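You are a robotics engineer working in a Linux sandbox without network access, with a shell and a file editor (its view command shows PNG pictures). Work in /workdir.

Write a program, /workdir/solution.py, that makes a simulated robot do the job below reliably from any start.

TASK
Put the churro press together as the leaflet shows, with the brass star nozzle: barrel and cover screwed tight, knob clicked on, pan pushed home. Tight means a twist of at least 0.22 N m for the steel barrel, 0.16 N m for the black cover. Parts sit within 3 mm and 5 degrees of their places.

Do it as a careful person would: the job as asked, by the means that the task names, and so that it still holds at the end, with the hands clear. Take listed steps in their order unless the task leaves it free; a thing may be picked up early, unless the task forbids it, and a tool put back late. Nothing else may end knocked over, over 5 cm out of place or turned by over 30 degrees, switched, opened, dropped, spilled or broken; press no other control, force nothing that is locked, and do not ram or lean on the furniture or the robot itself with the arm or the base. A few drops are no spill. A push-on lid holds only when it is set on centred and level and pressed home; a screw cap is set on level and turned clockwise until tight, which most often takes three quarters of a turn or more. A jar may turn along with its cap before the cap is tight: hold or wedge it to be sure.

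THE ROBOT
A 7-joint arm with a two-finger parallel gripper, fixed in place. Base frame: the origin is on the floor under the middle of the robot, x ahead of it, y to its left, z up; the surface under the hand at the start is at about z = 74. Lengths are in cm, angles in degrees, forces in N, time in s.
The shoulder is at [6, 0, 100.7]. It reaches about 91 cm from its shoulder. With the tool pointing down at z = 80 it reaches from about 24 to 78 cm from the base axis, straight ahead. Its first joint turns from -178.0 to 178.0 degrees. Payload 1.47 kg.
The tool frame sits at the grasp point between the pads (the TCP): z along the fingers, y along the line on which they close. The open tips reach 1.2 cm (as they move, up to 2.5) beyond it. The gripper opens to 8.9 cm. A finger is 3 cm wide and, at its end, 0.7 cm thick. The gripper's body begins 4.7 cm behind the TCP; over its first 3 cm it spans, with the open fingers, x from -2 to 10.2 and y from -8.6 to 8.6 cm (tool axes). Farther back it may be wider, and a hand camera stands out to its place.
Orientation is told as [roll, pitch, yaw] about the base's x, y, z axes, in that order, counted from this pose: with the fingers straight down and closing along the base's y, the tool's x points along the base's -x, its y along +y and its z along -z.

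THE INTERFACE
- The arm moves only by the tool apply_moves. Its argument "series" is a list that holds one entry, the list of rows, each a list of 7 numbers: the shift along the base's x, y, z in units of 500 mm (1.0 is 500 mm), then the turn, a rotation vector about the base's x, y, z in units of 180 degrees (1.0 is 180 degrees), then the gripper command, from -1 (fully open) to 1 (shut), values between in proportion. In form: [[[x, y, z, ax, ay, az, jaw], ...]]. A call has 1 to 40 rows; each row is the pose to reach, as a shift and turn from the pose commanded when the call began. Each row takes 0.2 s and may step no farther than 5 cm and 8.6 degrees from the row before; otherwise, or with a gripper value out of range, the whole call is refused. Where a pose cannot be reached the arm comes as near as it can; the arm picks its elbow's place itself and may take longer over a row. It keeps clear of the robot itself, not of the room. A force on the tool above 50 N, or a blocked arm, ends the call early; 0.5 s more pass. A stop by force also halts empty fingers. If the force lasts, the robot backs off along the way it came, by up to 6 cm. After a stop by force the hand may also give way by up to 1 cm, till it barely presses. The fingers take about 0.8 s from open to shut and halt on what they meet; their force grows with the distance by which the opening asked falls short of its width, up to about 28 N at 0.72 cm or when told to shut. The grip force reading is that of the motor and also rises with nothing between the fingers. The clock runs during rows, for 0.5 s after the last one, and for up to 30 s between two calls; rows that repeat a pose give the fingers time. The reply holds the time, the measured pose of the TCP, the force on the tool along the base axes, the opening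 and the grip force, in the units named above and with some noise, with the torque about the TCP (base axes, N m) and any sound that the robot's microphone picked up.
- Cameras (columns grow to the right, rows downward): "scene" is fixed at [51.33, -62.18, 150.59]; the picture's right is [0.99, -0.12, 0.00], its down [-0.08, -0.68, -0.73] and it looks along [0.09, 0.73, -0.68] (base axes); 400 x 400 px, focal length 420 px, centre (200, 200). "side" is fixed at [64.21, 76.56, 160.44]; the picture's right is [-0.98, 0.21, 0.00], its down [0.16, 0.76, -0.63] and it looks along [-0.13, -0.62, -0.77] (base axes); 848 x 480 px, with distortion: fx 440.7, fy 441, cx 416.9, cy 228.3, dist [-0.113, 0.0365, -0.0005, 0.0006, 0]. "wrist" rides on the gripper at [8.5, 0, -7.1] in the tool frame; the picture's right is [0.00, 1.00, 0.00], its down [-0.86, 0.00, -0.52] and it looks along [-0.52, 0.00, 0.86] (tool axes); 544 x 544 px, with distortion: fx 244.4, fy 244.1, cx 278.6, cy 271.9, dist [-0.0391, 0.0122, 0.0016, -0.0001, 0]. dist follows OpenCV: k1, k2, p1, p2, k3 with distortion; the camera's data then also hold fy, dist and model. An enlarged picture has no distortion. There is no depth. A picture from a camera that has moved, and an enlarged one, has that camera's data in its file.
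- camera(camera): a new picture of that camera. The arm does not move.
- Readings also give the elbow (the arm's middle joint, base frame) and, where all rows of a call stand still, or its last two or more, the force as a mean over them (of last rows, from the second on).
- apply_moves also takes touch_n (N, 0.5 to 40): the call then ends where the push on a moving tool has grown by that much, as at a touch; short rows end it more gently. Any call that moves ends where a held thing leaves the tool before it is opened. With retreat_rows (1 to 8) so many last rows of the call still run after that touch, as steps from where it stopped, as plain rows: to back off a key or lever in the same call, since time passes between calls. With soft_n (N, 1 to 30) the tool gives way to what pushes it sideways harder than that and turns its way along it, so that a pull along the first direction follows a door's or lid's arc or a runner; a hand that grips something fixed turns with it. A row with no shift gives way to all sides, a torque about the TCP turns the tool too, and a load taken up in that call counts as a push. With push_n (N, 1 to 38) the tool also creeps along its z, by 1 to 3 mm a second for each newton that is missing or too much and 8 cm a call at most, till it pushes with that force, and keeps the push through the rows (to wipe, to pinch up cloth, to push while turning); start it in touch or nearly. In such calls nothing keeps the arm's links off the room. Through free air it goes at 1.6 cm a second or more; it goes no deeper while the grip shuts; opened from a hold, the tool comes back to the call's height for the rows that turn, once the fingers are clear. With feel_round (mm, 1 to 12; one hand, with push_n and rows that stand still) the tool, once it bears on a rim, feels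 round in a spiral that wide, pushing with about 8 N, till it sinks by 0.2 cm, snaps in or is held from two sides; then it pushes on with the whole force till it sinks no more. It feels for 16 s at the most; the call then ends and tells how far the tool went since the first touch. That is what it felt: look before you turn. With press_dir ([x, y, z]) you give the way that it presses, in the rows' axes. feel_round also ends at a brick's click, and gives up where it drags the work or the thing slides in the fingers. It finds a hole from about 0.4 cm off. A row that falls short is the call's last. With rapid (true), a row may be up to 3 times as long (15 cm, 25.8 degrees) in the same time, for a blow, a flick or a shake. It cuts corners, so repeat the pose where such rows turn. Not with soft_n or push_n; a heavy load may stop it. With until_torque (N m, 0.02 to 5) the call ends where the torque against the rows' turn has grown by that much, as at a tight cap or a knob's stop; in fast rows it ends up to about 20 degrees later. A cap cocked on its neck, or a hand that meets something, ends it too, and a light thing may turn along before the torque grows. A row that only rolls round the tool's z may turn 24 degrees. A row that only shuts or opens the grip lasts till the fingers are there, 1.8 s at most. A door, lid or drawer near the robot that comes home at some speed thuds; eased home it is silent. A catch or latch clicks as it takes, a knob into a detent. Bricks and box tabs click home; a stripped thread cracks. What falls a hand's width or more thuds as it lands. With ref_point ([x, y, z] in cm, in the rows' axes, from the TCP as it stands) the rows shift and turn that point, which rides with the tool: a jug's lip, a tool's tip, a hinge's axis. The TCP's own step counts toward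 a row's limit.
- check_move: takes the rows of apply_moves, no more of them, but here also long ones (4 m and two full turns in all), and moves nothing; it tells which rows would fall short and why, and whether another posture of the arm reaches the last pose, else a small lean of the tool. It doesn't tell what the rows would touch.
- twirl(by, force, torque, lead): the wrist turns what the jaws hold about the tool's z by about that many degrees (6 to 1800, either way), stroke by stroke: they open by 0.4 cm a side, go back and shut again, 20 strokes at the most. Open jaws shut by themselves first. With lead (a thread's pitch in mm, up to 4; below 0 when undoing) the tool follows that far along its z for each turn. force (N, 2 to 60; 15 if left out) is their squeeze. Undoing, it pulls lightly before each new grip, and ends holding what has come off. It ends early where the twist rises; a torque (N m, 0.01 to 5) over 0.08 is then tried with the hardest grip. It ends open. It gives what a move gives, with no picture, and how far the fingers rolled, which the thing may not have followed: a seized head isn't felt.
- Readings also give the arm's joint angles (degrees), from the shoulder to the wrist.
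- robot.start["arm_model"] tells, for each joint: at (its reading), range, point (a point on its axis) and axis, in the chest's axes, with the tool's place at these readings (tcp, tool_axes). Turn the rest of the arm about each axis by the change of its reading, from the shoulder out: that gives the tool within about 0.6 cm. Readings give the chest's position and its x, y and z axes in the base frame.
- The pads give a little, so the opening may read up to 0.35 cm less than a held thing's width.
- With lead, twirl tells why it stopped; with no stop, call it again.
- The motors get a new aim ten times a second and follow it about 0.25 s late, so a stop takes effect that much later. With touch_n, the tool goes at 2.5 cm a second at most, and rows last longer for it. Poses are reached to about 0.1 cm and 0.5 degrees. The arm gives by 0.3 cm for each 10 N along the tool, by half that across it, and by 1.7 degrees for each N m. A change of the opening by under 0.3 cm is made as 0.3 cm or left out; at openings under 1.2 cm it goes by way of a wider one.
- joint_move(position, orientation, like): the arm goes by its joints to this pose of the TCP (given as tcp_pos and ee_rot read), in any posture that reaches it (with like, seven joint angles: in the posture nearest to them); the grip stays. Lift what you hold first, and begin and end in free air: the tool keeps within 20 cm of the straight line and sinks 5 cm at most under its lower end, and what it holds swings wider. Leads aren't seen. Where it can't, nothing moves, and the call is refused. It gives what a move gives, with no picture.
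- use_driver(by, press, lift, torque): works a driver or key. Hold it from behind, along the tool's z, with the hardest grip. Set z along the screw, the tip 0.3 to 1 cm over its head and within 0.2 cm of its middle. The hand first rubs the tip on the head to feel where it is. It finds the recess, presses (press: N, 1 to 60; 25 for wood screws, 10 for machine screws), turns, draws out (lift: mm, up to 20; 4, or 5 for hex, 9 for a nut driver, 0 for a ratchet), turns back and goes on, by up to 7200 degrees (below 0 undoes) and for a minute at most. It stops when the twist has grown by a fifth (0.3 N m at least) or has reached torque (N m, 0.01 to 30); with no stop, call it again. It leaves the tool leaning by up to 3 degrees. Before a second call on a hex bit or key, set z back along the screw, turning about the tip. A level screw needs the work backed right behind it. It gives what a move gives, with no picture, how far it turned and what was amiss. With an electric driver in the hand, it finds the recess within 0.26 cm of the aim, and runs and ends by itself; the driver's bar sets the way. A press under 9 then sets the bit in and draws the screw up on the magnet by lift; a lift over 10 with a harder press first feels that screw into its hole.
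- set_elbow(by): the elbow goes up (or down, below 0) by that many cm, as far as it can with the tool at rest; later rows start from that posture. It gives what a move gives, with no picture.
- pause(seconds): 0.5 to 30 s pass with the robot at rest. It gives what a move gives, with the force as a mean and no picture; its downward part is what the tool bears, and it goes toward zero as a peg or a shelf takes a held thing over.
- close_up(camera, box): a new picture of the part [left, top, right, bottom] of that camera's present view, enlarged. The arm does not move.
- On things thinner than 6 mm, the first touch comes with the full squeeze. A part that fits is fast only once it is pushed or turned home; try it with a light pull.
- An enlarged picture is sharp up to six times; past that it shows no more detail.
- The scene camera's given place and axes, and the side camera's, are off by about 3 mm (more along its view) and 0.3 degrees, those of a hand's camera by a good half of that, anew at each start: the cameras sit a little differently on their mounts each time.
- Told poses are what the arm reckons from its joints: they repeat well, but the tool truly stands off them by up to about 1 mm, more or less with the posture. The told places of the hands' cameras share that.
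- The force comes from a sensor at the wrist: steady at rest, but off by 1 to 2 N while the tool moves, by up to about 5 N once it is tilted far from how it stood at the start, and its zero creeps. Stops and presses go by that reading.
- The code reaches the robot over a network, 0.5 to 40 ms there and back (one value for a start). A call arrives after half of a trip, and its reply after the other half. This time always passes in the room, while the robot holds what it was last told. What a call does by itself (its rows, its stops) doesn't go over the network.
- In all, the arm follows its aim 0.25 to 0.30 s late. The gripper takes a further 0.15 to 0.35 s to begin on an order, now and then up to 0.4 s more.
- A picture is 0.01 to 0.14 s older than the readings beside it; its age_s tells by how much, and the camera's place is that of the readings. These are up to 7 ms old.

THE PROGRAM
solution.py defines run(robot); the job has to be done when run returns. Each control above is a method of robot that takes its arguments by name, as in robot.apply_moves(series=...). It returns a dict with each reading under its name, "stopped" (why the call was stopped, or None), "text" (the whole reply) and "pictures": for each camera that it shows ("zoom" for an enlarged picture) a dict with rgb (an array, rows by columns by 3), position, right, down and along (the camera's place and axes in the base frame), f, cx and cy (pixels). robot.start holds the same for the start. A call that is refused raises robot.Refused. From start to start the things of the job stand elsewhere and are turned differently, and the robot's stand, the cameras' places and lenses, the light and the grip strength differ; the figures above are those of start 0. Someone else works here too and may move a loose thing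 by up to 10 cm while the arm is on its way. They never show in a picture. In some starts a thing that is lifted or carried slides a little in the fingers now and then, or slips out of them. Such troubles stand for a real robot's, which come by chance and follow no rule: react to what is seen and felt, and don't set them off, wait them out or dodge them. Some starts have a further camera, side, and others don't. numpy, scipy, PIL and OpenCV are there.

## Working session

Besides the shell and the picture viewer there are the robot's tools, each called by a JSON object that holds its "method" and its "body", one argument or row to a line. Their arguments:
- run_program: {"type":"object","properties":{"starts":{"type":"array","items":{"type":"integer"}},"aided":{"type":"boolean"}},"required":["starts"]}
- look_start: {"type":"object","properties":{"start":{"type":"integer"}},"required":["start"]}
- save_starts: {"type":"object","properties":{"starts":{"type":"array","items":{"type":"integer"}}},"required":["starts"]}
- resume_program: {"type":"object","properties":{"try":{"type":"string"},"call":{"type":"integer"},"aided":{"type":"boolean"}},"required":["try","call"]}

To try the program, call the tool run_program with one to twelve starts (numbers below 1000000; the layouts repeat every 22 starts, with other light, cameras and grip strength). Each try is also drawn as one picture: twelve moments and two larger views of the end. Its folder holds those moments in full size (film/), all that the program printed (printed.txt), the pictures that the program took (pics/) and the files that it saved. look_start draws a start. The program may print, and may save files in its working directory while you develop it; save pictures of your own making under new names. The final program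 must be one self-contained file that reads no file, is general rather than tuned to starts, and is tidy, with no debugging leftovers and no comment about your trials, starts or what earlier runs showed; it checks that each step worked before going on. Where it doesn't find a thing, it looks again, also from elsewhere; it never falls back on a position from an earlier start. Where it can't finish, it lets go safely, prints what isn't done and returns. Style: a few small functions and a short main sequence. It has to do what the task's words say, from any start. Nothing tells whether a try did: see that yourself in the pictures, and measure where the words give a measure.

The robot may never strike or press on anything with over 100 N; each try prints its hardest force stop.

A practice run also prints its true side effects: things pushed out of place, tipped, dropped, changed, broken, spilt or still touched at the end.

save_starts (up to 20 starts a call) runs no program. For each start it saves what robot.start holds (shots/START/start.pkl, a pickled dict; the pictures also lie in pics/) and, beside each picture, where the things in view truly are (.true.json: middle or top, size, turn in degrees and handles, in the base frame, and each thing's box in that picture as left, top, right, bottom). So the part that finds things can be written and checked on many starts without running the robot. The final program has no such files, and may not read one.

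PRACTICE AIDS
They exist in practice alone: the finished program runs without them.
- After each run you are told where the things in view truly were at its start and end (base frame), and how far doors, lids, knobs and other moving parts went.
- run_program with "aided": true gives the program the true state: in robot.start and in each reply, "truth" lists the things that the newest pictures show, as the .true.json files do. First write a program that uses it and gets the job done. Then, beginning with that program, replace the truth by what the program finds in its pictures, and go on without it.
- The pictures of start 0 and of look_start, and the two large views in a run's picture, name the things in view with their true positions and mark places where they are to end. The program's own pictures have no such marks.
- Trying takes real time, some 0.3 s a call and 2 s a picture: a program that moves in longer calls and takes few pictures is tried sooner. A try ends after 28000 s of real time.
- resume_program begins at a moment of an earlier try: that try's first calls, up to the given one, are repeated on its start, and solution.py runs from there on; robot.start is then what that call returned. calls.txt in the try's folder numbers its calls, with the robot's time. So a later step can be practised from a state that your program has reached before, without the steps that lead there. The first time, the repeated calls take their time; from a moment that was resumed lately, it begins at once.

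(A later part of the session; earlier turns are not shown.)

```bash
cd /workdir && cat src/f_plan.py src/g_moves.py
```

```text
# ---------------------------------------------------------------- planning

PAD_POINTS = list(itertools.product((0, -0.5, 0.5, -1, 1), (1.5, 0.95, 0.7, 0.45, 0.25)))
LINK_RADIUS = 4.6


@dataclass(frozen=True)
class Plan:
    """Take a part from the start pose to the goal pose, with the tool at the hold in the part's own frame."""
    cost: float
    hold: np.ndarray = None
    opening: float = 0.0
    start: np.ndarray = None
    goal: np.ndarray = None
    final: bool = False


@cache
def holds(name):
    """The ways to hold a part, as (cost, hold, opening), the firmest first."""
    part, shape, found = PARTS[name], SHAPES[name], []
    surface = np.vstack([shape.faces, *(corner[0] for corner in shape.corners)])
    for (rank, grip), lean, (aside, depth) in itertools.product(enumerate(part.grips), part.leans, PAD_POINTS):
        hold = shift(*grip) @ tool_axes(0, lean) @ shift(-aside, 0, depth - tip_reach(part.width))
        if Solids([(hold, PALM + finger_blocks(part.width + 0.3))]).room(surface) > 0.03:
            cost = 0.1 * rank + 0.6 * abs(aside) + 0.7 / depth
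            found += [(cost, hold, part.width + 1.6), (cost + 0.8, hold, part.width + 0.8)]
    return sorted(found, key=lambda way: way[0])


class Site:
    """A pose of a part, and how well the hand can work there."""

    def __init__(self, scene, name, poses, final=False):
        part, self.kinematics, self.shunned = PARTS[name], scene.arm.kinematics, scene.shunned
        self.width, self.poses = part.width, np.array(poses)
        self.before = shift(*approach(scene, name)) if final else shift(z=3)
        supports = ("plate", "stand", *scene.fitted) if final else ("plate",) * (scene.level_at(poses[0][:3, 3]) > TABLE)
        self.solids = Solids(FURNITURE + scene.placed((name,)))
        self.neighbours = Solids([(shift(z=-1000), PLATE.blocks)] + scene.placed((name, *supports)))

    def cheapest(self, hold, opening, bound):
        """The cheapest of the poses for a hold, as (cost, pose), if one costs less than the bound."""
        tools, choice = self.poses @ hold, None
        costs = self.rough_costs(tools, opening, bound)
        for index in np.argsort(costs):
            if costs[index] >= bound:
                break
            if (cost := costs[index] + self.closer_cost(tools[index], opening, bound - costs[index])) < bound:
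                bound, choice = cost, self.poses[index]
        return bound, choice

    def rough_costs(self, tools, opening, bound):
        slack = np.minimum(self.kinematics.slack(self.before @ tools), self.kinematics.slack(tools))
        lean = np.degrees(np.arccos(np.clip(-tools[:, 2, 2], -1, 1)))
        outward = (unit(np.cross(tools[:, :3, 1], -UP)) * unit(tools[:, :3, 3] * [1, 1, 0])).sum(1)
        costs = (lean / 35) ** 2 + (tools[:, 2, 1] / 0.2) ** 2 + 0.4 * (1 - outward) + 0.5 / np.maximum(slack, 0.1)
        costs += 5 * np.minimum(unit(CAMERA) @ tools[:, 2, :3].T - 0.3, 0) ** 2
        for tool in self.shunned:
            costs += 1.5 * (np.abs(tools - tool) < [0.4, 0.4, 0.4, 2]).all((1, 2))
        costs[(slack < 0.4) | (lean > 85) | (costs > bound)] = np.inf
        fair = np.flatnonzero(np.isfinite(costs))
        if len(fair):
            tips = [(x, side * (gap / 2 + out), tip_reach(gap), 1) for gap, out in ((self.width, 0), (opening, 0.7))
                    for side in (-1, 1) for x in (-PAD, 0, PAD)]
            points = (tools[fair] @ np.transpose(tips)).transpose(0, 2, 1)[..., :3].reshape(-1, 3)
            costs[fair[self.solids.distance(points).reshape(len(fair), -1).min(1) < 0.11]] = np.inf
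        return costs

    def closer_cost(self, tool, opening, bound):
        fingers, cost = carry(tool, finger_skin(opening)), 0.0
        for solids, points, least, ample in ((self.neighbours, fingers, 0.2, 1.5), (self.solids, fingers, 0.11, 0.11),
                                             (self.solids, carry(tool, HAND_SKIN), 0.4, 2.5)):
            room = min(solids.room(points - back * tool[:3, 2], ample) for back in (0, 3, 6))
            cost += 0.7 / max(room, least) - 0.7 / ample
            if room < least or cost > bound:
                return np.inf
        postures = [self.kinematics.solve(pose) for pose in (tool, self.before @ tool)]
        if any(joints is None for joints in postures) or np.abs(postures[0] - postures[1]).max() > 45:
            return np.inf
        if self.solids.room(self.kinematics.links(postures[0])[1], 10) < LINK_RADIUS + 1:
            return np.inf
        return cost + max(((joints[3:] / [160, 120, 110, 160]) ** [24, 2, 4, 6]).sum() + np.exp(-(joints[5] / 12) ** 2)
                          for joints in postures)


def approach(scene, name):
    """From a part's place to where it is held just before it goes in."""
    return 0.3 * UP - PAN_RUN * scene.stand[:3, 0] if name == "pan" else (PARTS[name].entry - PARTS[name].seat + 0.3) * UP


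def spun(name, pose, rolls=(0,)):
    """The poses in which a part looks the same, also tipped up over either side."""
    shape = SHAPES[name]
    tipped = [about((0, -np.sign(roll) * (shape.radius + shape.core[1]), 0), turn(X, roll)) for roll in rolls]
    return [pose @ turn(UP, yaw) @ tip for yaw in range(0, 360, 15 if shape.round else 180) for tip in tipped]


def free_spot(scene, name, near):
    """A place on the table within easy reach, well away from other things."""
    spots = np.array([(x, y, TABLE + 1) for x in range(38, 64, 2) for y in range(-40, 45, 2)
                      if 42 < np.hypot(x, y) < 64 and scene.inside_table((x, y)) > 5 + SHAPES[name].span])
    if not len(spots):
        raise Setback("no free spot on the table")
    room = np.minimum(Solids(scene.placed((name,))).distance(spots), 8 + SHAPES[name].span)
    way = np.linalg.norm(spots - near[:3, 3], axis=1) + np.linalg.norm(spots - scene.stand[:3, 3], axis=1)
    return spots[np.argmax(room - 0.04 * way - 0.2 * np.abs(np.hypot(*spots.T[:2]) - 54)), :2]


def handy_poses(name, spot, lean):
    """Poses on a spot from which a part is easy to take again: the pan endwise, no part with its top far away."""
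    yaws = (-15, 0, 15, 165, 180, 195) if name == "pan" else range(75, 286, 15) if lean % 180 else range(0, 360, 15)
    level = TABLE + 0.9 * (lean in PARTS[name].halfway)
    return [SHAPES[name].resting(*spot, level, lean, heading(spot) + yaw) @ turn(UP, roll)
            for yaw in yaws for roll in ((0, 180) if lean % 180 else (0,))]


def on_press(scene, name, height):
    return scene.stand @ shift(PAN_HOME if name == "pan" else 0, 0, height)


def make_plan(scene, name, detour):
    """The best next move of a part: to its place, or at the cost of a detour to where and how it is easier to take.

    With no cost for a detour, the part is only to be moved aside.
    """
    part, shape, lying = PARTS[name], SHAPES[name], scene.loose[name]
    spot, plan = free_spot(scene, name, lying), Plan(detour + 45)
    goals = [(0, spun(name, on_press(scene, name, part.seat)), True)] if detour else []
    goals += [(detour + 12 * np.ceil(lean / 100) + lean / 30, handy_poses(name, spot, lean), False)
              for lean in (*shape.leans, *part.halfway) if lean < tilt(lying) + 20]
    for extra, poses, final in goals:
        source = Site(scene, name, spun(name, lying, (0,) if final and name == "pan" else part.rolls))
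        target = Site(scene, name, poses, final)
        for cost, hold, opening in holds(name):
            if extra + cost > plan.cost:
                break
            if final and part.twist and np.abs(hold[:2, 2:]).max() > 0.01:
                continue
            left = plan.cost - extra - cost
            if np.isfinite(target.rough_costs(target.poses @ hold, opening, left)).any():
                taking, start = source.cheapest(hold, opening, left)
                putting, goal = target.cheapest(hold, opening, left - taking) if start is not None else (0, None)
                if goal is not None:
                    plan = Plan(extra + cost + taking + putting, hold, opening, start, goal, final)
    if plan.hold is None:
        raise Setback(f"no way to take the {name}")
    return plan


def hemmed_in(scene, name):
    """Whether the press, as it will stand when a part's turn comes, leaves no good way to take that part."""
    earlier, later = list(itertools.takewhile(lambda other: other != name, PARTS)), copy.copy(scene)
    if name not in scene.loose or distance(scene.loose[name], scene.stand) > 18:
        return False
    later.fitted = {other: on_press(scene, other, PARTS[other].home) for other in earlier}
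    later.loose = {other: pose for other, pose in scene.loose.items() if other not in earlier}
    try:
        return make_plan(later, name, 0).cost > make_plan(scene, name, 0).cost + 3
    except Setback:
        return True
# ---------------------------------------------------------------- moving about

STRAY = 10  # how far a loose thing may have been moved unseen


def raised(kinematics, tool, height):
    """The tool's pose at no less than a height, drawn in as far as the reach demands."""
    tool = shift(z=max(0, height - tool[2, 3])) @ tool
    while height > TABLE and kinematics.slack(tool) < 1:
        tool = shift(*-unit(tool[:3, 3] * [1, 1, 0])) @ tool
    return tool


def straightened(kinematics, start, end, splits):
    """Postures from one to another, with more in between that keep the tool on an even course."""
    if not splits:
        return [start, end]
    poses = np.array([kinematics.forward(joints)[0] for joints in (start, end, (start + end) / 2)])
    first, last, middle = Rotation.from_matrix(poses[:, :3, :3]).as_quat()
    wanted = (poses[0] + poses[1]) / 2
    wanted[:2, 3] = unit(unit(poses[:2, :2, 3]).sum(0)) * np.hypot(*poses[:2, :2, 3].T).mean()
    wanted[:3, :3] = Rotation.from_quat(first * np.sign(first @ middle) + last * np.sign(last @ middle)).as_matrix()
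    if (half := kinematics.solve(wanted, (start + end) / 2)) is None:
        return [start, end]
    return straightened(kinematics, start, half, splits - 1) + straightened(kinematics, half, end, splits - 1)[1:]


def way_is_clear(scene, postures, solids, least):
    """Whether hand, load and arm keep their distance along some postures; near the ends less will do."""
    arm, rooms, places = scene.arm, [], []
    points = np.vstack([HAND_SKIN, finger_skin(round(arm.gap, 1))] +
                       ([carry(scene.in_hand, SHAPES[scene.held].skin)] if scene.held else []))
    for start, end in zip(postures, postures[1:]):
        for joints in np.linspace(start, end, 3 + int(np.abs(end - start).max() / 3)):
            tool, balls = arm.kinematics.links(joints)
            rooms.append(min(solids.room(carry(tool, points)), solids.room(balls, 10) - LINK_RADIUS))
            places.append(tool[:3, 3])
            if rooms[-1] < least:
                return False
    needs = [0.7 * rooms[i] - 0.1 + 0.15 * np.linalg.norm(np.array(places) - places[i], axis=1) for i in (0, -1)]
    return (rooms >= np.minimum(np.minimum(*needs), 2.5)).all()


def clear_leg(scene, start, end, solids, least):
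    ways = (straightened(scene.arm.kinematics, start, end, splits) for splits in range(3))
    return next((way[1:] for way in ways if way_is_clear(scene, way, solids, least)), None)


def maybe_taken(scene):
    """The room that loose parts may take up by now: anywhere near where they were seen, or anywhere at all."""
    unseen = max([3] + [SHAPES[name].height for name in PARTS if name not in (*scene.loose, *scene.fitted, scene.held)])
    placed = [(shift(z=unseen) @ pose, blocks) for pose, blocks in FURNITURE]
    for name in PARTS.keys() & scene.loose.keys():
        x, y, z = carry(scene.loose[name], SHAPES[name].skin).T
        placed.append((shift(x.mean(), y.mean()), [drum(STRAY + np.hypot(np.ptp(x), np.ptp(y)) / 2, TABLE, z.max())]))
    return placed


def route(scene, tool):
    """Postures that lead to a pose, no higher than it takes to clear what is in between."""
    arm, kinematics = scene.arm, scene.arm.kinematics
    near, far = (Solids(FURNITURE + scene.placed()), -2), (Solids(maybe_taken(scene) + scene.placed()), 0.5)
    if (goal := kinematics.solve(tool)) is None:
        return None
    for height in (TABLE, *range(82, 125, 3)):
        up, over = raised(kinematics, arm.pose, height), raised(kinematics, tool, height)
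        way = [arm.joints, arm.joints if distance(up, arm.pose) < 0.01 else kinematics.solve(up, arm.joints),
               kinematics.solve(over, goal), goal]
        if any(joints is None for joints in way):
            continue
        legs = zip(way, way[1:], (near, far if distance(up, over) > 10 else near, near))
        legs = [clear_leg(scene, start, end, *room) for start, end, room in legs if np.abs(end - start).max() > 0.1]
        if all(legs):
            return sum(legs, [])
    return None


def travel(scene, tool):
    if (postures := route(scene, tool)) is None:
        raise Setback("no clear way for the arm")
    for joints in postures:
        scene.arm.swing(joints)


def viewpoint(point, far, yaw, slant=0.0):
    """The tool's pose with the camera that far from a point, looking down at it and back by the slant."""
    axes = tool_axes(yaw, CAMERA_LEAN - slant)
    return shift(*point + far * carry(axes @ turn(Y, -CAMERA_LEAN), -UP)) @ axes @ shift(*-CAMERA)


def each_view(scene, tools):
    """Go to each of some poses of the tool in turn, leaving out those that the arm has no way to."""
    for tool in tools:
        if np.hypot(*tool[:2, 3]) > 30 and route(scene, tool) is not None:
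            travel(scene, tool)
            yield tool


def overviews(scene, places):
    tools = [viewpoint(np.array([x, y, TABLE]), 42, heading([x - 6, y])) for x, y in places]
    return (scene.overview() for _ in each_view(scene, tools))


def sides(scene, point, far):
    ways = (0, 22), (0, -22), (60, 22), (-60, 22), (60, -22), (-60, -22), (0, -40)
    return each_view(scene, [viewpoint(point, far, heading(point) + aside, slant) for aside, slant in ways])


def survey(scene):
    """Find the stand, the leaflet and the loose things."""
    views = list(overviews(scene, OVERVIEWS))
    more = overviews(scene, MORE_OVERVIEWS)
    while not scene.find_stand(views):
        views.append(next(more, None))
        if views[-1] is None:
            raise Setback("the stand is nowhere to be seen")
    scene.find_table(views)
    scene.find_leaflet(views)
    scene.take_stock(views, SHAPES)
    while len(scene.loose) < len(SHAPES) and (view := next(more, None)):
        scene.refresh(view)


def confirm(scene, name):
    """Look at a part and its neighbours from close by; tells whether it lies where it is thought to."""
    for _ in itertools.islice(sides(scene, carry(scene.loose[name], SHAPES[name].middle), 30), 3):
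        scene.refresh(scene.overview())
        score, pose = scene.inspect(name, scene.loose[name])
        if score > FAIR:
            scene.loose[name] = pose
            return True
    del scene.loose[name]
    return False


def locate(scene, name):
    """Make sure where and how a part lies; search the table and the press for it if need be."""
    last = scene.loose.get(name, scene.arm.pose)
    if name in scene.loose and confirm(scene, name):
        return
    for view in overviews(scene, sorted(OVERVIEWS + MORE_OVERVIEWS, key=lambda xy: np.hypot(*(xy - last[:2, 3])))):
        guesses = [pose for on_stand in (False, True) for score, pose in scene.search(view, name, on_stand) if score > FAINT]
        guesses = [scene.inspect(name, pose) for pose in (*guesses, on_press(scene, name, PARTS[name].seat))]
        score, pose = best(guesses)
        if score > FAINT:
            scene.loose[name] = pose
            if confirm(scene, name):
                return
    raise Setback(f"the {name} is nowhere to be seen")


def calibrate(scene):
    """Find how the camera sits on its mount, and where the boss is, from views of the boss from three sides."""
    top, rows, sights = shift(z=BOSS_TOP), [], []
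    for yaw, aside, back in ((-80, 2, 3), (0, 0, -2), (80, -2, 3)):
        boss = scene.stand @ top
        travel(scene, shift(*boss[:3, 3]) @ tool_axes(heading(boss[:, 3]) + yaw) @ shift(-2 - back, aside, -5))
        agreement, seen = scene.measure("stand", BORE, boss, FREE)
        if agreement < 0.8:
            raise Setback("the boss is not clear to see")
        ray = unit(seen[:3, 3] - scene.view.eye)
        weights = np.eye(3) - 0.7 * np.outer(ray, ray)
        rows.append(weights @ np.c_[np.eye(3)[:, :2], -scene.view.camera[:3, :3]])
        sights.append(weights @ (seen[:3, 3] - boss[2, 3] * UP))
    x, y, *error = np.linalg.lstsq(np.vstack(rows), np.hstack(sights), rcond=None)[0]
    scene.stand[:2, 3] = x, y
    scene.mount_error += error
```

```bash
cd /workdir && cat src/h_hands.py src/i_steps.py x_log.py ed.py lg.sh
```

```text
# ---------------------------------------------------------------- taking and putting

def back_off(arm, by=4.0):
    goal = arm.pose @ shift(z=-by)
    if not arm.slide(goal):
        arm.slide(goal)


def held_pose(scene):
    return scene.arm.pose @ scene.in_hand


def bring(scene, pose, **options):
    """Take the held part straight to a pose; tells whether nothing stopped it."""
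    free = scene.arm.slide(pose @ inverse(scene.in_hand), **options)
    if "left the tool" in scene.arm.reading["text"]:
        raise Setback(f"the {scene.held} has slipped out")
    return free


def lift(scene):
    """Draw the held part off the table, or out of the press."""
    arm, part = scene.arm, PARTS[scene.held]
    x, y, z = carry(inverse(scene.stand), held_pose(scene)[:3, 3])
    if part.twist and np.hypot(x, y) < 1 and part.home - 1 < z < part.seat + 1:
        arm.call("twirl", by=-1440, lead=-10 * THREAD_PITCH)
        arm.grip(0)
    ways = [max(part.entry + 1 - z, 1) * UP if np.hypot(x, y) < 2 else 3 * UP]
    if scene.held == "pan" and x > PAN_HOME - PAN_RUN and abs(y) < 2:
        ways = [(PAN_HOME - PAN_RUN - 2 - x) * scene.stand[:3, 0] + 0.2 * UP, 3 * UP]
    if not all(bring(scene, shift(*way) @ held_pose(scene), pace=0.5, touch_n=15) for way in ways):
        raise Setback(f"the {scene.held} is caught")


def pinpoint(scene, name):
    """Measure a loose part from close by, until two looks agree."""
    for _ in range(3):
        before = scene.loose[name]
        agreement, pose = scene.measure(name, SHAPES[name], before, scene.doubt(name, before))
        if agreement < SURE:
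            break
        scene.loose[name] = pose
        if distance(before, pose) < 0.4:
            return
    raise Setback(f"the {name} is not where it was")


def take(scene, name, plan):
    """Look once more from close by, grip the part and lift it."""
    arm, part = scene.arm, PARTS[name]
    scene.plan, grasp = plan, inverse(scene.loose[name]) @ plan.start @ plan.hold
    arm.grip(plan.opening)
    depth = min(tip_reach(part.width) - carry(inverse(plan.hold), SHAPES[name].skin)[:, 2].min(), 5)
    travel(scene, plan.start @ plan.hold @ shift(z=-depth - 2.5))
    pinpoint(scene, name)
    tool = scene.loose[name] @ grasp
    if not all(arm.slide(tool @ shift(z=-back), touch_n=5) for back in (depth + 0.7, 0.5, 0)) and distance(arm.pose, tool) > 0.3:
        back_off(arm)
        raise Setback(f"the fingers met something at the {name}")
    arm.grip(0)
    if abs(arm.gap - part.width) > 0.5:
        arm.grip(plan.opening)
        back_off(arm)
        raise Setback(f"the fingers missed the {name}")
    del scene.loose[name]
    scene.held, scene.in_hand = name, shift(*carry(inverse(arm.pose), tool[:3, 3]) * [1, 0, 1]) @ inverse(plan.hold)
    lift(scene)


def check_hold(scene):
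    """See how the held part sits in the fingers."""
    name, tool = scene.held, scene.arm.pose
    agreement, pose = scene.measure(name, SHAPES[name], tool @ scene.in_hand, IN_HAND, 0.5, tool[:3, :3])
    if agreement < SURE or abs(scene.arm.gap - PARTS[name].width) > 0.5:
        raise Setback(f"the {name} has slipped")
    scene.in_hand = inverse(tool) @ pose


def let_go(scene):
    opening = max(scene.plan.opening, min(scene.arm.gap + 0.8, FULL_GAP))
    depth = tip_reach(opening) - carry(scene.in_hand, SHAPES[scene.held].skin)[:, 2].min()
    scene.arm.grip(opening)
    scene.held = None
    back_off(scene.arm, min(depth, 5) + 2)


def lower(scene, goal):
    """Lower the held part until it bears on the table, and leave it there."""
    name = scene.held
    if bring(scene, shift(z=0.8) @ goal, pace=0.5, touch_n=4):
        bring(scene, shift(z=-1.5) @ goal, pace=0.15, touch_n=3)
    let_go(scene)
    scene.loose[name] = goal


def set_down(scene, goal):
    travel(scene, shift(z=3) @ goal @ inverse(scene.in_hand))
    check_hold(scene)
    lower(scene, goal)


def put_back(scene):
    """Put the held part down the way up that it lay before, however it may have slid in the fingers."""
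    lift(scene)
    spot, before = free_spot(scene, scene.held, scene.arm.pose), scene.plan.start
    way_up = turn(UP, heading(spot) - heading(before[:, 3])) @ before
    way_up = shift(*-carry(way_up, SHAPES[scene.held].middle)) @ way_up
    goal = shift(*spot, TABLE - SHAPES[scene.held].lowest(way_up)) @ way_up
    travel(scene, shift(z=6) @ goal @ inverse(scene.in_hand))
    lower(scene, goal)


def free_hand(scene):
    """After a setback: get rid of what is still held, and keep in mind which grasp it was."""
    if scene.plan:
        scene.shunned += [scene.plan.start @ scene.plan.hold, scene.plan.goal @ scene.plan.hold]
    for way in (put_back, put_back, let_go):
        if scene.arm.call("pause", seconds=1.5)["finger_gap"] < 0.3 or not scene.held:
            break
        try:
            way(scene)
        except Setback as trouble:
            print(f"Setback: {trouble}.")
    scene.held = scene.plan = None
# ---------------------------------------------------------------- fitting

def line_up(scene, goal):
    """Hold the part just over its place, going by pictures of both from the same posture; gives the place."""
    part, (mate, shape, height) = PARTS[scene.held], PARTS[scene.held].mate
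    over = shift(z=part.entry - part.seat + 2) @ goal @ inverse(scene.in_hand)
    travel(scene, raised(scene.arm.kinematics, shift(*-4 * unit(np.cross(over[:3, 1], -UP))) @ over, over[2, 3]))
    check_hold(scene)
    agreement, seen = scene.measure(mate, shape, {"stand": scene.stand, **scene.fitted}[mate] @ shift(z=height), LEVEL, 0.5)
    if agreement < SURE:
        raise Setback(f"the {mate} is not clear to see")
    goal = shift(*seen[:2, 3] - goal[:2, 3]) @ goal
    for above in (1.0, 0.4, 0.3):
        bring(scene, shift(z=part.entry - part.seat + above) @ goal, pace=1.5, touch_n=6)
    return goal


def set_on(scene, goal):
    """Lower the held part onto the press, feeling round where it is caught."""
    name = scene.held
    for _ in range(3):
        bring(scene, shift(z=-0.6) @ line_up(scene, goal), pace=0.2, touch_n=4)
        for allowed in (-1 if PARTS[name].twist else 0.12, 0.25):
            if held_pose(scene)[2, 3] > goal[2, 3] + allowed:
                scene.arm.push_down(6, 3, feel_round=3)
        if held_pose(scene)[2, 3] < goal[2, 3] + 0.25 and scene.arm.gap > 0.3:
            return
        lift(scene)
    raise Setback(f"the {name} does not go on")


def screw_down(scene):
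    """Turn the held part until it is tight, and see that it has gone down its thread."""
    name, part = scene.held, PARTS[scene.held]
    replies = (scene.arm.call("twirl", by=720, torque=part.twist, lead=10 * THREAD_PITCH) for _ in range(3))
    tight = any("rose to the torque" in reply["text"] for reply in replies)
    if not tight or held_pose(scene)[2, 3] > TABLE + (part.seat + part.home) / 2:
        scene.arm.grip(0)
        raise Setback(f"the {name} does not take the thread")


def press(scene, name, gap, axes, is_home):
    """Push a part down with the finger tips, harder and harder until it is home."""
    arm = scene.arm
    tool = shift(*on_press(scene, name, PARTS[name].home + SHAPES[name].height)[:3, 3]) @ axes @ shift(z=-tip_reach(gap))
    arm.slide(shift(z=2.5) @ tool)
    arm.grip(gap)
    arm.slide(tool, pace=0.15, touch_n=3)
    for force in (10, 20, 30, 38):
        arm.push_down(force, 10)
        if home := is_home(arm.pose[2, 3] - tool[2, 3]):
            break
    back_off(arm, 3)
    arm.grip(6)
    if not home:
        raise Setback(f"the {name} does not go home")


def slide_in(scene, goal):
    """Run the held pan between the rails, trying to either side if it meets them, and push it up to the stop."""
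    ahead, aside = scene.stand[:3, :2].T
    before = shift(*approach(scene, "pan")) @ goal
    travel(scene, shift(*3 * UP - 2 * ahead) @ before @ inverse(scene.in_hand))
    check_hold(scene)
    for offset in (0, 0.15, -0.15, 0.3, -0.3):
        bring(scene, shift(*offset * aside) @ before, touch_n=5)
        if bring(scene, shift(*offset * aside + (PAN_RUN - 0.5) * ahead) @ before, pace=0.3, touch_n=10):
            break
    else:
        raise Setback("the pan does not go between the rails")
    bring(scene, shift(z=-0.8) @ held_pose(scene), pace=0.1, touch_n=2)
    for force in (5, 12):
        if not bring(scene, shift(*1.5 * ahead) @ held_pose(scene), pace=0.1, touch_n=force) and distance(held_pose(scene), goal) < 0.35:
            return
    raise Setback("the pan does not go home")


def check_place(scene, name):
    """See that a part sits in its place, from other sides too if it is not plain."""
    home = on_press(scene, name, PARTS[name].home)
    for _ in itertools.chain([None], sides(scene, carry(home, SHAPES[name].middle), 25)):
        agreement, seen = scene.measure(name, SHAPES[name], home, RESTING, 0.5)
        if agreement > SURE and distance(seen, home) < 0.4:
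            return
    del scene.fitted[name]
    raise Setback(f"the {name} is not in its place")


def fit(scene, plan):
    """Put the held part in its place and make it fast."""
    arm, name = scene.arm, scene.held
    arm.clicked = False
    (slide_in if name == "pan" else set_on)(scene, plan.goal)
    if PARTS[name].twist:
        screw_down(scene)
    scene.loose[name] = held_pose(scene)
    let_go(scene)
    if name == "gasket":
        press(scene, name, 3.8, tool_axes(heading(np.cross(arm.pose[:3, 1], -UP))), lambda left: left < 0.15)
    if name == "knob":
        press(scene, name, 0.0, shift(*-arm.pose[:3, 3]) @ arm.pose, lambda left: arm.clicked)
    del scene.loose[name]
    scene.fitted[name] = on_press(scene, name, PARTS[name].home)
    check_place(scene, name)


# ---------------------------------------------------------------- the job

def move(scene, name, detour):
    """Take a part once: to its place if that can be done, else to a better spot on the table."""
    locate(scene, name)
    plan = make_plan(scene, name, detour)
    take(scene, name, plan)
    if plan.final:
        fit(scene, plan)
    else:
        set_down(scene, plan.goal)


def attempt(scene, step, *arguments):
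    """Run a step; tells whether it worked, and leaves the hand free if not."""
    try:
        step(scene, *arguments)
        return True
    except Setback as trouble:
        print(f"Setback: {trouble}.")
        free_hand(scene)
        return False


def assemble(scene):
    if not any(attempt(scene, survey) and attempt(scene, calibrate) for _ in range(3)):
        return
    for name in PARTS:
        for other in PARTS:
            if other != name and hemmed_in(scene, other):
                attempt(scene, move, other, 0)
        if not any(attempt(scene, move, name, 6 + 3 * count) and name in scene.fitted for count in range(9)):
            return


def run(robot):
    scene = Scene(Arm(robot))
    try:
        assemble(scene)
        next(overviews(scene, OVERVIEWS), None)
    except Setback as trouble:
        print(f"Stopped: {trouble}.")
    left = [name for name in PARTS if name not in scene.fitted]
    print(f"Not done: {', '.join(left)}." if left else "The churro press is put together.")
import pickle, time, os
np.set_printoptions(suppress=True,precision=2,linewidth=200)
_call=Arm.call; _N=[0]
def _log(*a): print(f"[{_N[0]}]",*a,flush=True)
_ask=Arm.ask
def ask(self,control,**k):
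    _N[0]+=1
    return _ask(self,control,**k)
Arm.ask=ask
def call(self,control,**k):
    r=_call(self,control,**k)
    if control=='joint_move' and np.abs(np.array(k['like'])-r['joint angles']).max()>8: _log('POSTURE',np.array(k['like']),np.array(r['joint angles']))
    opts={a:b for a,b in k.items() if a not in('series','position','orientation','like')}
    if opts or r['stopped'] or (control=='apply_moves' and not np.any(np.array(k['series'][0])[:,:6])):
        extra=[l for l in r['text'].split('\n') if not l.startswith(('time','tcp_pos','ee_rot','ft_','mean force','finger_gap','gripper_force','joint','elbow','chest'))]
        _log(control[:5],opts,np.array(r['tcp_pos']),'F',np.array(r['ft_force']),'T',np.array(r['ft_torque']),'gap',r['finger_gap'],r['gripper_force'],' | '.join(e[:170].replace('the force on the tool changed by as much as was asked; the commanded pose now lies on the row\'s line, as far along as the tool got','TOUCH') for e in extra))
    return r
Arm.call=call
def _bgr(view): return np.ascontiguousarray(np.uint8(np.clip(view.image[:,:,::-1],0,255)))
def _draw(im,view,shape,pose,solids,col):
    for u in view.outline(shape,pose,solids)[1]: cv2.circle(im,tuple(np.int32(u*16)),20,col,-1,cv2.LINE_AA,4)
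_measure=Scene.measure
def measure(self,name,shape,pose,doubt,reach=1.0,axes=np.eye(3)):
    a,p=_measure(self,name,shape,pose,doubt,reach,axes)
    m=shape.middle; d=axes.T@(carry(p,m)-carry(pose,m))
    _log('  measure',name,'held' if name==self.held else '',f"{a:.2f}",'at',p[:3,3],'d',d,'turn',axes.T@turn_between(pose,p))
    im=_bgr(self.view); _draw(im,self.view,shape,p,self.screens((name,)),(0,255,0))
    cv2.imwrite(f"m{_N[0]:03d}_{name.replace(' ','_')}.jpg",im)
    v=self.view
    pickle.dump(dict(image=np.uint8(v.image),camera=v.camera,focal=v.focal,centre=v.centre,white=v.white,name=name,guess=pose,fit=p,doubt=doubt,reach=reach,axes=axes,state=_state(self)),open(f"m{_N[0]:03d}.pkl",'wb'))
    return a,p
Scene.measure=measure
def _state(s): return dict({k:getattr(s,k) for k in('mount_error','white','stand','leaflet','table','loose','fitted','held','in_hand','shunned')},pose=s.arm.pose,gap=s.arm.gap,jaw=s.arm.jaw,joints=s.arm.joints)
def mark(s,label):
    _log('==',label,'t',s.arm.reading['time']); pickle.dump(_state(s),open(f"s{_N[0]:03d}.pkl",'wb'))
def restore(robot,path,first):
    st=pickle.load(open(path,'rb')); now=robot.start
    class R: start=pickle.load(open(f'/workdir/shots/{first}/start.pkl','rb'))
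    arm=Arm(R); arm.robot=robot; arm.jaw=st.pop('jaw'); st.pop("pose"); st.pop("gap"); st.pop("joints",0)
    arm.call('pause',seconds=0.5)
    s=Scene(arm); s.__dict__.update(st); return s
def describe(p):
    a,b=p.start@p.hold,p.goal@p.hold
    f=lambda t:f"lean {tilt(t@FINGERS_DOWN):.0f} cam {heading(np.cross(t[:3,1],-UP)):.0f}"
    return f"cost {p.cost:.1f} final {p.final} from {p.start[:3,3]} tilt {tilt(p.start):.0f} pick[{f(a)}] put[{f(b)}] goal {p.goal[:3,3]} tcp {p.hold[:3,3]} open {p.opening:.1f}"
_plan=make_plan
def make_plan(scene,name,*a,**k):
    p=_plan(scene,name,*a,**k)
    if a[0]: _log('PLAN',name,describe(p))
    return p

_inspect=Scene.inspect
def inspect(self,name,pose):
    a,p=_inspect(self,name,pose); shape=SHAPES[name]
    _log('  inspect',name,f"{a:.2f}",'mid',carry(p,shape.middle),f"tilt {tilt(p):.0f}",'moved',carry(p,shape.middle)-carry(pose,shape.middle),f"was {tilt(pose):.0f}")
    im=_bgr(self.view); _draw(im,self.view,shape,p,self.screens((name,)),(0,255,0)); cv2.imwrite(f"i{_N[0]:03d}_{name}.jpg",im); v=self.view
    pickle.dump(dict(image=np.uint8(v.image),camera=v.camera,focal=v.focal,centre=v.centre,white=v.white,name=name,guess=pose,fit=p,state=_state(self)),open(f"i{_N[0]:03d}.pkl",'wb'))
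    return a,p
Scene.inspect=inspect
_stock=Scene.take_stock
def take_stock(self,views,names):
    _stock(self,views,names)
    if names: _log('STOCK',{n:(*map(float,carry(self.loose[n],SHAPES[n].middle)[:2].round(1)),round(tilt(self.loose[n])),round(float(self.support(views,n,self.loose[n]) or 0),2)) if n in self.loose else None for n in names})
Scene.take_stock=take_stock
_over=Scene.overview
def overview(self):
    v=_over(self)
    pickle.dump(dict(image=np.uint8(v.image),camera=v.camera,focal=v.focal,centre=v.centre,white=v.white,name='',state=_state(self)),open(f"o{_N[0]:03d}.pkl",'wb'))
    return v
Scene.overview=overview
def _wrap(fn):
    f=globals()[fn]
    def g(scene,*a,**k):
        if fn in('move','fit'): mark(scene,f"{fn} {a[0] if fn=='move' else scene.held} cpu {time.process_time():.0f}")
        r=f(scene,*a,**k)
        if fn=='calibrate': _log('CAL',scene.mount_error,scene.stand[:3,3],round(heading(scene.stand[:,0]),2),'leaflet',None if scene.leaflet is None else scene.leaflet[:2,3])
        if fn in('set_on','screw_down','slide_in'): _log(' ',fn,'foot',carry(inverse(scene.stand),held_pose(scene)[:3,3]))
        return r
    globals()[fn]=g
for _f in('move','fit','calibrate','set_on','screw_down','slide_in'): _wrap(_f)
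_lines=[]
import builtins
def print(*a,**k):
    s=' '.join(map(str,a))
    with open('log.txt','a') as f: f.write((s if s.startswith('[') else f'[{_N[0]}] !! {s}')+'\n')
    if not s.startswith('['): builtins.print(f'[{_N[0]}]',s,flush=True)
def sub(f,a,b):
    f='/workdir/'+f; s=open(f).read(); assert s.count(a)==1,(f,a,s.count(a)); open(f,'w').write(s.replace(a,b))
def between(f,a,b,new):
    """replace from the start of a up to (not including) b; b None = end of file"""
    f='/workdir/'+f; s=open(f).read(); assert s.count(a)==1,(f,a,s.count(a)); i=s.index(a); j=len(s) if b is None else s.index(b,i+1)
    open(f,'w').write(s[:i]+new+s[j:])
#!/bin/bash
# lg.sh run [from to]: compact log
awk -v a=${2:-0} -v b=${3:-99999} '{n=substr($1,2)+0} n>=a&&n<=b' runs/$1/log.txt | grep -v "apply {} .*[0-9] $\|apply {'touch_n': [56]}.*[0-9] $" | sed -e "s/ T \[[^]]*\]//; s/'press_dir': \[0, 0, -1\]//; s/; the commanded pose.*//; s/it sank and bears again, or is held from two sides/SANK/; s/the tool went since the first touch/went/; s/stopped in row [0-9]*: //; s/  */ /g; s/stopped: the twist at the wrist rose to the torque asked for/TIGHT/; s/turn \[-\?0\. -\?0\. *[-0-9.]* *\]//" | cut -c1-175
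```

```bash
cd /workdir && cat t3.py tune.py off.py mont.py && grep -h "!!" runs/032_*/log.txt && grep -H "held" runs/032_*/log.txt | awk '$5<0.75' | cut -c1-200
```

```text
from tune import *
import subprocess
def again(f,shape):
    d=load(f); s=d['scene']; s.close_up=lambda *a:d['view']
    a,p=s.measure(d['name'],shape,d['guess'],d['doubt'],d['reach'],d['axes']); return d,a,p
if __name__=='__main__':
  ims=[]
  for f in sorted(glob.glob('runs/03*/log.txt')):
    for l in open(f):
        m=re.match(r'\[(\d+)\] +measure (plunger|stand|barrel)  ([\d.]+) at \[(.*?)\]',l)
        if not m: continue
        z=float(m[4].split()[2]); shape=BORE if m[2]=='stand' else PIN if abs(z-91.8)<.01 else MOUTH if abs(z-89.85)<.01 else None
        if shape is None: continue
        d,a,p=again(f.replace('log.txt',f'm{int(m[1]):03d}.pkl'),shape)
        if shape is PIN or abs(a-float(m[3]))>.05 or distance(p,d['fit'])>.03: print(f[5:16],m[1],m[2],m[3],round(a,2),(p[:3,3]-d['guess'][:3,3]).round(2),(d['fit'][:3,3]-d['guess'][:3,3]).round(2))
        if shape is PIN: im=bgr(d['view']); draw(im,d['view'],shape,p,d['screens']); ims.append(im[130:,65:-65])
  grid(ims,5,'v/a.png',380)
from dev import *
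from scipy.optimize import least_squares
def load(f,cal=None):
    d=pickle.load(open(f,'rb')); cam=d['camera']
    if cal is not None: cam=cam@shift(*-d['state']['mount_error'])@shift(*cal[:3])@turn(cal[3:6])
    d['view']=View(np.float32(d['image']),cam,d['focal'],d['centre'],d['white'])
    class A: pose=d['state']['pose']; gap=d['state']['gap']
    s=Scene(A); s.__dict__.update({k:v for k,v in d['state'].items() if k not in('pose','gap','joints','jaw')}); d['scene']=s; d['screens']=s.screens((d['name'],))
    return d
def rings(d,shape,pose,rz,reach=6):
    """for each (r,z): fit radius and centre offset with z fixed"""
    v=d['view']; out=[]
    for r,z in rz:
        q=np.array([r,0,0.])
        for it in range(3):
            P,al=shape.ring(q[0],z,0.08); o=np.cross(al,UP); P0,_=shape.ring(r,z,0.08)
            P=P+[q[1],q[2],0]
            base=shape.ring(r,z,0.08)[0]
            a=np.linspace(0,2*np.pi,120,endpoint=False); o=np.c_[np.cos(a),np.sin(a),0*a]
            base=r*o+z*UP; ok=shape.shows(base,carry(inverse(pose),v.eye))&~d['screens'].hide(carry(pose,base),v.eye)
            f=lambda q:v.project(carry(pose,q[0]*o+[q[1],q[2],z]))
            u=f(q); ok&=v.holds(u)
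            if ok.sum()<10: break
            n=unit(f(q+[0,0,0])-v.project(carry(pose,q[0]*(o+0.01*np.cross(UP,o))+[q[1],q[2],z])))[:,::-1]*[1,-1]
            dd,c=v.nearest_edges(u,n,reach); t=(u*n).sum(1)+dd
            s=least_squares(lambda w:np.r_[(c*((f(w)*n).sum(1)-t))[ok],w[1:]*(1 if ok.mean()>.7 else 1000)],q,loss='cauchy',f_scale=1); q=s.x
        out.append(f"({r:.3f},{z:.2f})->r {q[0]:.3f} off {q[1]:+.3f},{q[2]:+.3f} vis {ok.mean():.1f} clear {c[ok].mean() if ok.any() else 0:.1f}")
    return out
CAL0=np.array([0.008,-0.097,-0.043,0.063,-0.222,0.19])
if __name__=='__main__':
    for f,z in (('016',74),('024',None),('032',79.19),('036',74)):
        d=load(f'runs/009_start0/m{f}.pkl',CAL0); sh=SHAPES[d['name']]; pose=d['guess'].copy()
        if z: pose=shift(*d['fit'][:2,3],z)
        pose=refine(d['view'],sh,pose,LEVEL,d['screens'],0.3)[1]
        print(f,d['name'],pose[:3,3],pose[:3,3]-d['guess'][:3,3])
        for l in rings(d,sh,pose,[c for c in sh.outline if c[0]>0]): print('    ',l)
from dev import *
np.set_printoptions(suppress=True,precision=2,linewidth=200)
def offline(path,first):
    st=pickle.load(open(path,'rb')); st=st.get('state',st)
    class R: start=pickle.load(open(f'/workdir/shots/{first}/start.pkl','rb'))
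    arm=Arm(R); pose=st.pop('pose'); j=st.pop('joints',None)
    if j is None: j=arm.kinematics.solve(pose)
    def put(pose,j):
        arm.reading=dict(arm.reading,tcp_pos=pose[:3,3],ee_rot=Rotation.from_matrix((pose@FINGERS_DOWN)[:3,:3]).as_euler('xyz',degrees=True)); arm.reading['joint angles']=j
    arm.reading=dict(arm.reading,finger_gap=st.pop('gap')); st.pop('jaw',0); put(pose,j)
    def swing(j): print('swing',j,arm.kinematics.forward(j)[0][:3,3]); put(arm.kinematics.forward(j)[0],j)
    arm.swing=swing
    s=Scene(arm); s.__dict__.update(st); return s
import sys, cv2, numpy as np
# usage: mont.py out cols size [rot] files...
out,cols,size=sys.argv[1],int(sys.argv[2]),int(sys.argv[3]); fs=sys.argv[4:]
rot=fs[0]=='rot'
if rot: fs=fs[1:]
ims=[]
for f in fs:
    im=cv2.imread(f)
    if im is None: continue
    if rot: im=im[::-1,::-1]
    s=size/max(im.shape[:2]); im=cv2.resize(im,None,fx=s,fy=s,interpolation=cv2.INTER_AREA if s<1 else cv2.INTER_CUBIC)
    c=np.zeros((size,size,3),np.uint8); c[:im.shape[0],:im.shape[1]]=im[:size,:size]
    cv2.putText(c,f.split('/')[-1][:-4],(3,12),0,0.42,(0,255,255),1); ims.append(c)
while len(ims)%cols: ims.append(np.zeros_like(ims[0]))
cv2.imwrite(out,np.vstack([np.hstack(ims[i:i+cols]) for i in range(0,len(ims),cols)]))
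[269] !! Setback: the pan does not go home.
[297] !! Setback: the arm was stopped on its way: the held thing left the tool; the commanded pose is now the measured one.
[331] !! The churro press is put together.
[284] !! The churro press is put together.
[106] !! Setback: joint_move was refused: it found no way there; nothing moved.
[136] !! Setback: the barrel has slipped.
[295] !! Setback: the disc has slipped.
[298] !! Setback: the arm was stopped on its way: the held thing left the tool; the commanded pose is now the measured one.
[323] !! Setback: the arm was stopped on its way: the held thing left the tool; the commanded pose is now the measured one.
[403] !! Setback: the arm was stopped on its way: the held thing left the tool; the commanded pose is now the measured one.
[435] !! Setback: the pan does not go home.
[476] !! The churro press is put together.
[100] !! Setback: the barrel has slipped.
[151] !! Setback: the barrel has slipped.
[184] !! Setback: the barrel is caught.
[370] !! The churro press is put together.
[309] !! The churro press is put together.
[337] !! The churro press is put together.
[276] !! Setback: the pan is not where it was.
[308] !! The churro press is put together.
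[124] !! Setback: the barrel does not take the thread.
[128] !! Setback: the barrel is caught.
[323] !! The churro press is put together.
runs/032_start10/log.txt:[68] apply {'push_n': 6, 'press_dir': [0, 0, -1], 'feel_round': 3} [65.33 12.15 84.88] F [0.6 0.2 2.1] T [ 0.04 -0.01  0.03] gap 0.92 27.7 the tool went since the first touch:
runs/032_start10/log.txt:[131] apply {'push_n': 6, 'press_dir': [0, 0, -1], 'feel_round': 3} [65.75  9.91 89.08] F [ 1.7 -0.4 -0.6] T [ 0.05 -0.05  0.01] gap 5.0 28.2 the tool went since the first tou
runs/032_start10/log.txt:[264]   measure pan held 0.70 at [54.65  9.81 77.9 ] d [ 0.01 -0.    0.01] turn [0.48 0.08 0.27]
runs/032_start10/log.txt:[321]   measure pan held 0.74 at [54.71  9.76 78.02] d [-0.1  -0.13 -0.04] turn [-0.91 -1.65  0.3 ]
runs/032_start11/log.txt:[65] apply {'push_n': 6, 'press_dir': [0, 0, -1], 'feel_round': 3} [65.35 12.06 84.94] F [-0.2  0.2  0.9] T [-0.04  0.04 -0.02] gap 0.83 27.2 the tool went since the first tou
runs/032_start11/log.txt:[131] apply {'push_n': 6, 'press_dir': [0, 0, -1], 'feel_round': 3} [66.22 10.06 89.  ] F [ 0.3 -0.8 -2. ] T [-0.01 -0.04 -0.02] gap 4.84 25.5 the tool went since the first to
runs/032_start11/log.txt:[240] apply {'push_n': 6, 'press_dir': [0, 0, -1], 'feel_round': 3} [66.28  9.95 97.21] F [-0.4  0.5  0.8] T [-0.04 -0.04  0.01] gap 2.16 28.1 the tool went since the first to
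runs/032_start3/log.txt:[70] apply {'push_n': 6, 'press_dir': [0, 0, -1], 'feel_round': 3} [65.36 12.04 84.95] F [ 1.2 -0.1  1. ] T [0.01 0.05 0.01] gap 0.81 28.1 the tool went since the first touch: 
runs/032_start3/log.txt:[136]   measure barrel held 0.32 at [40.28 35.82 77.  ] d [ 0.47  0.11 -0.21] turn [ 0.08 -2.43 -0.01]
runs/032_start3/log.txt:[295]   measure disc held 0.40 at [62.37  9.06 97.46] d [ 0.47 -0.04  0.03] turn [ 0.16 -2.59  0.  ]
runs/032_start3/log.txt:[377] apply {'push_n': 6, 'press_dir': [0, 0, -1], 'feel_round': 3} [66.01  9.92 97.18] F [-0.4 -0.3  0.9] T [0.05 0.01 0.  ] gap 2.16 28.4 the tool went since the first touch:
runs/032_start3/log.txt:[430]   measure pan held 0.71 at [54.46  9.8  77.97] d [ 0.16 -0.08 -0.11] turn [-0.27  0.82 -0.13]
runs/032_start3/log.txt:[466]   measure pan held 0.70 at [54.63  9.85 78.03] d [-0.03 -0.06 -0.14] turn [-0.15 -1.2  -0.34]
runs/032_start4/log.txt:[100]   measure barrel held 0.45 at [35.9  38.25 79.97] d [0.12 0.34 0.03] turn [-0.7   2.58  0.22]
runs/032_start4/log.txt:[151]   measure barrel held 0.32 at [61.98 19.07 84.45] d [-0.07 -0.    0.04] turn [ 0.03 -0.67 -0.  ]
runs/032_start4/log.txt:[174]   measure barrel held 0.46 at [63.27 17.4  84.26] d [ 0.21 -0.05  0.04] turn [-0.3  -0.09 -0.  ]
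runs/032_start4/log.txt:[180] apply {'push_n': 6, 'press_dir': [0, 0, -1], 'feel_round': 3} [65.99 20.31 89.98] F [ 0.2  0.  -1.9] T [ 0.03 -0.03  0.01] gap 4.85 27.4 the tool went since the first tou
runs/032_start4/log.txt:[181] apply {'push_n': 6, 'press_dir': [0, 0, -1], 'feel_round': 3} [66.02 20.07 89.54] F [ 1.9  0.3 -0.6] T [ 0.05 -0.02 -0.03] gap 4.85 27.6 the tool went since the first tou
runs/032_start4/log.txt:[274] apply {'push_n': 6, 'press_dir': [0, 0, -1], 'feel_round': 3} [65.96 20.03 91.72] F [ 0.1 -0.3  1. ] T [ 0.04  0.01 -0.03] gap 5.75 26.8 the tool went since the first tou
runs/032_start4/log.txt:[328] apply {'push_n': 6, 'press_dir': [0, 0, -1], 'feel_round': 3} [66.05 19.99 97.14] F [-0.5 -0.6  0.8] T [ 0.1  -0.01  0.  ] gap 2.15 27.9 the tool went since the first tou
runs/032_start5/log.txt:[62] apply {'push_n': 6, 'press_dir': [0, 0, -1], 'feel_round': 3} [65.77  2.85 84.92] F [1.1 0.2 1.4] T [-0.03  0.07 -0.02] gap 0.84 28.1 the tool went since the first touch: 
runs/032_start5/log.txt:[132] apply {'push_n': 6, 'press_dir': [0, 0, -1], 'feel_round': 3} [65.87  5.26 89.55] F [ 0.7  0.1 -1.7] T [-0.04 -0.02  0.  ] gap 4.99 27.3 the tool went since the first tou
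runs/032_start5/log.txt:[133] apply {'push_n': 6, 'press_dir': [0, 0, -1], 'feel_round': 3} [65.73  5.02 89.05] F [ 1.4  0.4 -0.6] T [-0.01  0.04  0.  ] gap 4.99 27.8 the tool went since the first tou
runs/032_start5/log.txt:[195] apply {'push_n': 6, 'press_dir': [0, 0, -1], 'feel_round': 3} [65.88  5.   91.74] F [0.6 0.2 1.1] T [0.   0.03 0.02] gap 5.8 28.0 the tool went since the first touch: [-0
runs/032_start5/log.txt:[248] apply {'push_n': 6, 'press_dir': [0, 0, -1], 'feel_round': 3} [65.97  4.97 97.15] F [0.6 0.2 1.9] T [0.01 0.05 0.  ] gap 2.2 28.4 the tool went since the first touch: [-0
runs/032_start5/log.txt:[299]   measure pan held 0.74 at [54.45  4.81 77.96] d [ 0.19 -0.12 -0.17] turn [0.13 0.29 0.18]
runs/032_start7/log.txt:[60] apply {'push_n': 6, 'press_dir': [0, 0, -1], 'feel_round': 3} [65.98  2.2  84.9 ] F [1.1 0.3 0.5] T [-0.03 -0.06  0.02] gap 0.84 28.1 the tool went since the first touch: 
runs/032_start7/log.txt:[68] apply {} [66.04 -0.02 86.24] F [-0.5  0.2 -0.1] T [-0.05 -0.06  0.  ] gap 3.72 0.0 stopped in row 3: the held thing left the tool; the commanded pose is now the measured o
runs/032_start7/log.txt:[223] apply {'push_n': 6, 'press_dir': [0, 0, -1], 'feel_round': 3} [65.97 -0.02 91.68] F [-0.2 -0.8  1.4] T [0.   0.08 0.  ] gap 5.81 27.2 the tool went since the first touch:
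runs/032_start7/log.txt:[276] apply {'push_n': 6, 'press_dir': [0, 0, -1], 'feel_round': 3} [65.95 -0.1  97.2 ] F [1.4 0.2 1.7] T [-0.01  0.15 -0.01] gap 2.16 27.6 the tool went since the first touch:
runs/032_start7/log.txt:[304]   measure pan held 0.71 at [ 50.26 -22.04  77.04] d [ 0.24 -0.07  0.04] turn [-0.74  0.48  0.26]
runs/032_start7/log.txt:[326]   measure pan held 0.67 at [54.93 -0.02 77.89] d [ 0.02 -0.    0.01] turn [-0.34  0.21 -0.03]
runs/032_start8/log.txt:[81]   measure gasket held 0.68 at [67.7  12.86 84.39] d [-0.    0.16  0.06] turn [ 2.05 -1.2  -0.01]
runs/032_start8/log.txt:[87] apply {'push_n': 6, 'press_dir': [0, 0, -1], 'feel_round': 3} [69.72 16.86 84.92] F [-0.2 -0.5  1.3] T [ 0.04 -0.08  0.  ] gap 0.85 27.6 the tool went since the first touc
runs/032_start8/log.txt:[200] apply {'push_n': 6, 'press_dir': [0, 0, -1], 'feel_round': 3} [71.   15.06 91.68] F [0.4 0.  0.6] T [ 0.02  0.01 -0.04] gap 5.77 27.8 the tool went since the first touch:
runs/032_start8/log.txt:[256] apply {'push_n': 6, 'press_dir': [0, 0, -1], 'feel_round': 3} [71.16 15.05 96.9 ] F [-0.3  0.2  0.7] T [-0.06 -0.03 -0.03] gap 2.15 27.9 the tool went since the first tou
runs/032_start8/log.txt:[296]   measure pan held 0.70 at [59.93 14.89 78.05] d [-0.1  -0.03 -0.15] turn [-0.08 -1.41 -0.01]
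runs/032_start9/log.txt:[121] apply {'push_n': 6, 'press_dir': [0, 0, -1], 'feel_round': 3} [65.82 19.98 89.05] F [ 0.9  0.8 -1.5] T [ 0.03 -0.04 -0.01] gap 5.0 28.5 the tool went since the first touc
runs/032_start9/log.txt:[130] twirl {'by': -1440, 'lead': -2.0} [65.82 19.97 89.9 ] F [ 0.3 -0.4 -1.8] T [0.05 0.04 0.01] gap 4.84 27.7 fingers rolled: -540.0 | strokes: 4 | stopped: it has come off i
runs/032_start9/log.txt:[313]   measure pan held 0.68 at [54.45 20.12 77.99] d [ 0.13 -0.   -0.12] turn [0.12 0.17 0.07]
```

```bash
cd /workdir && python3 mont.py v/a.png 3 450 runs/032_start4/m100_*.jpg runs/032_start4/m151_*.jpg runs/032_start4/m174_*.jpg runs/032_start3/m136_*.jpg runs/032_start3/m295_*.jpg runs/030_start1/m204_*.jpg
```

```text
(no output)
```

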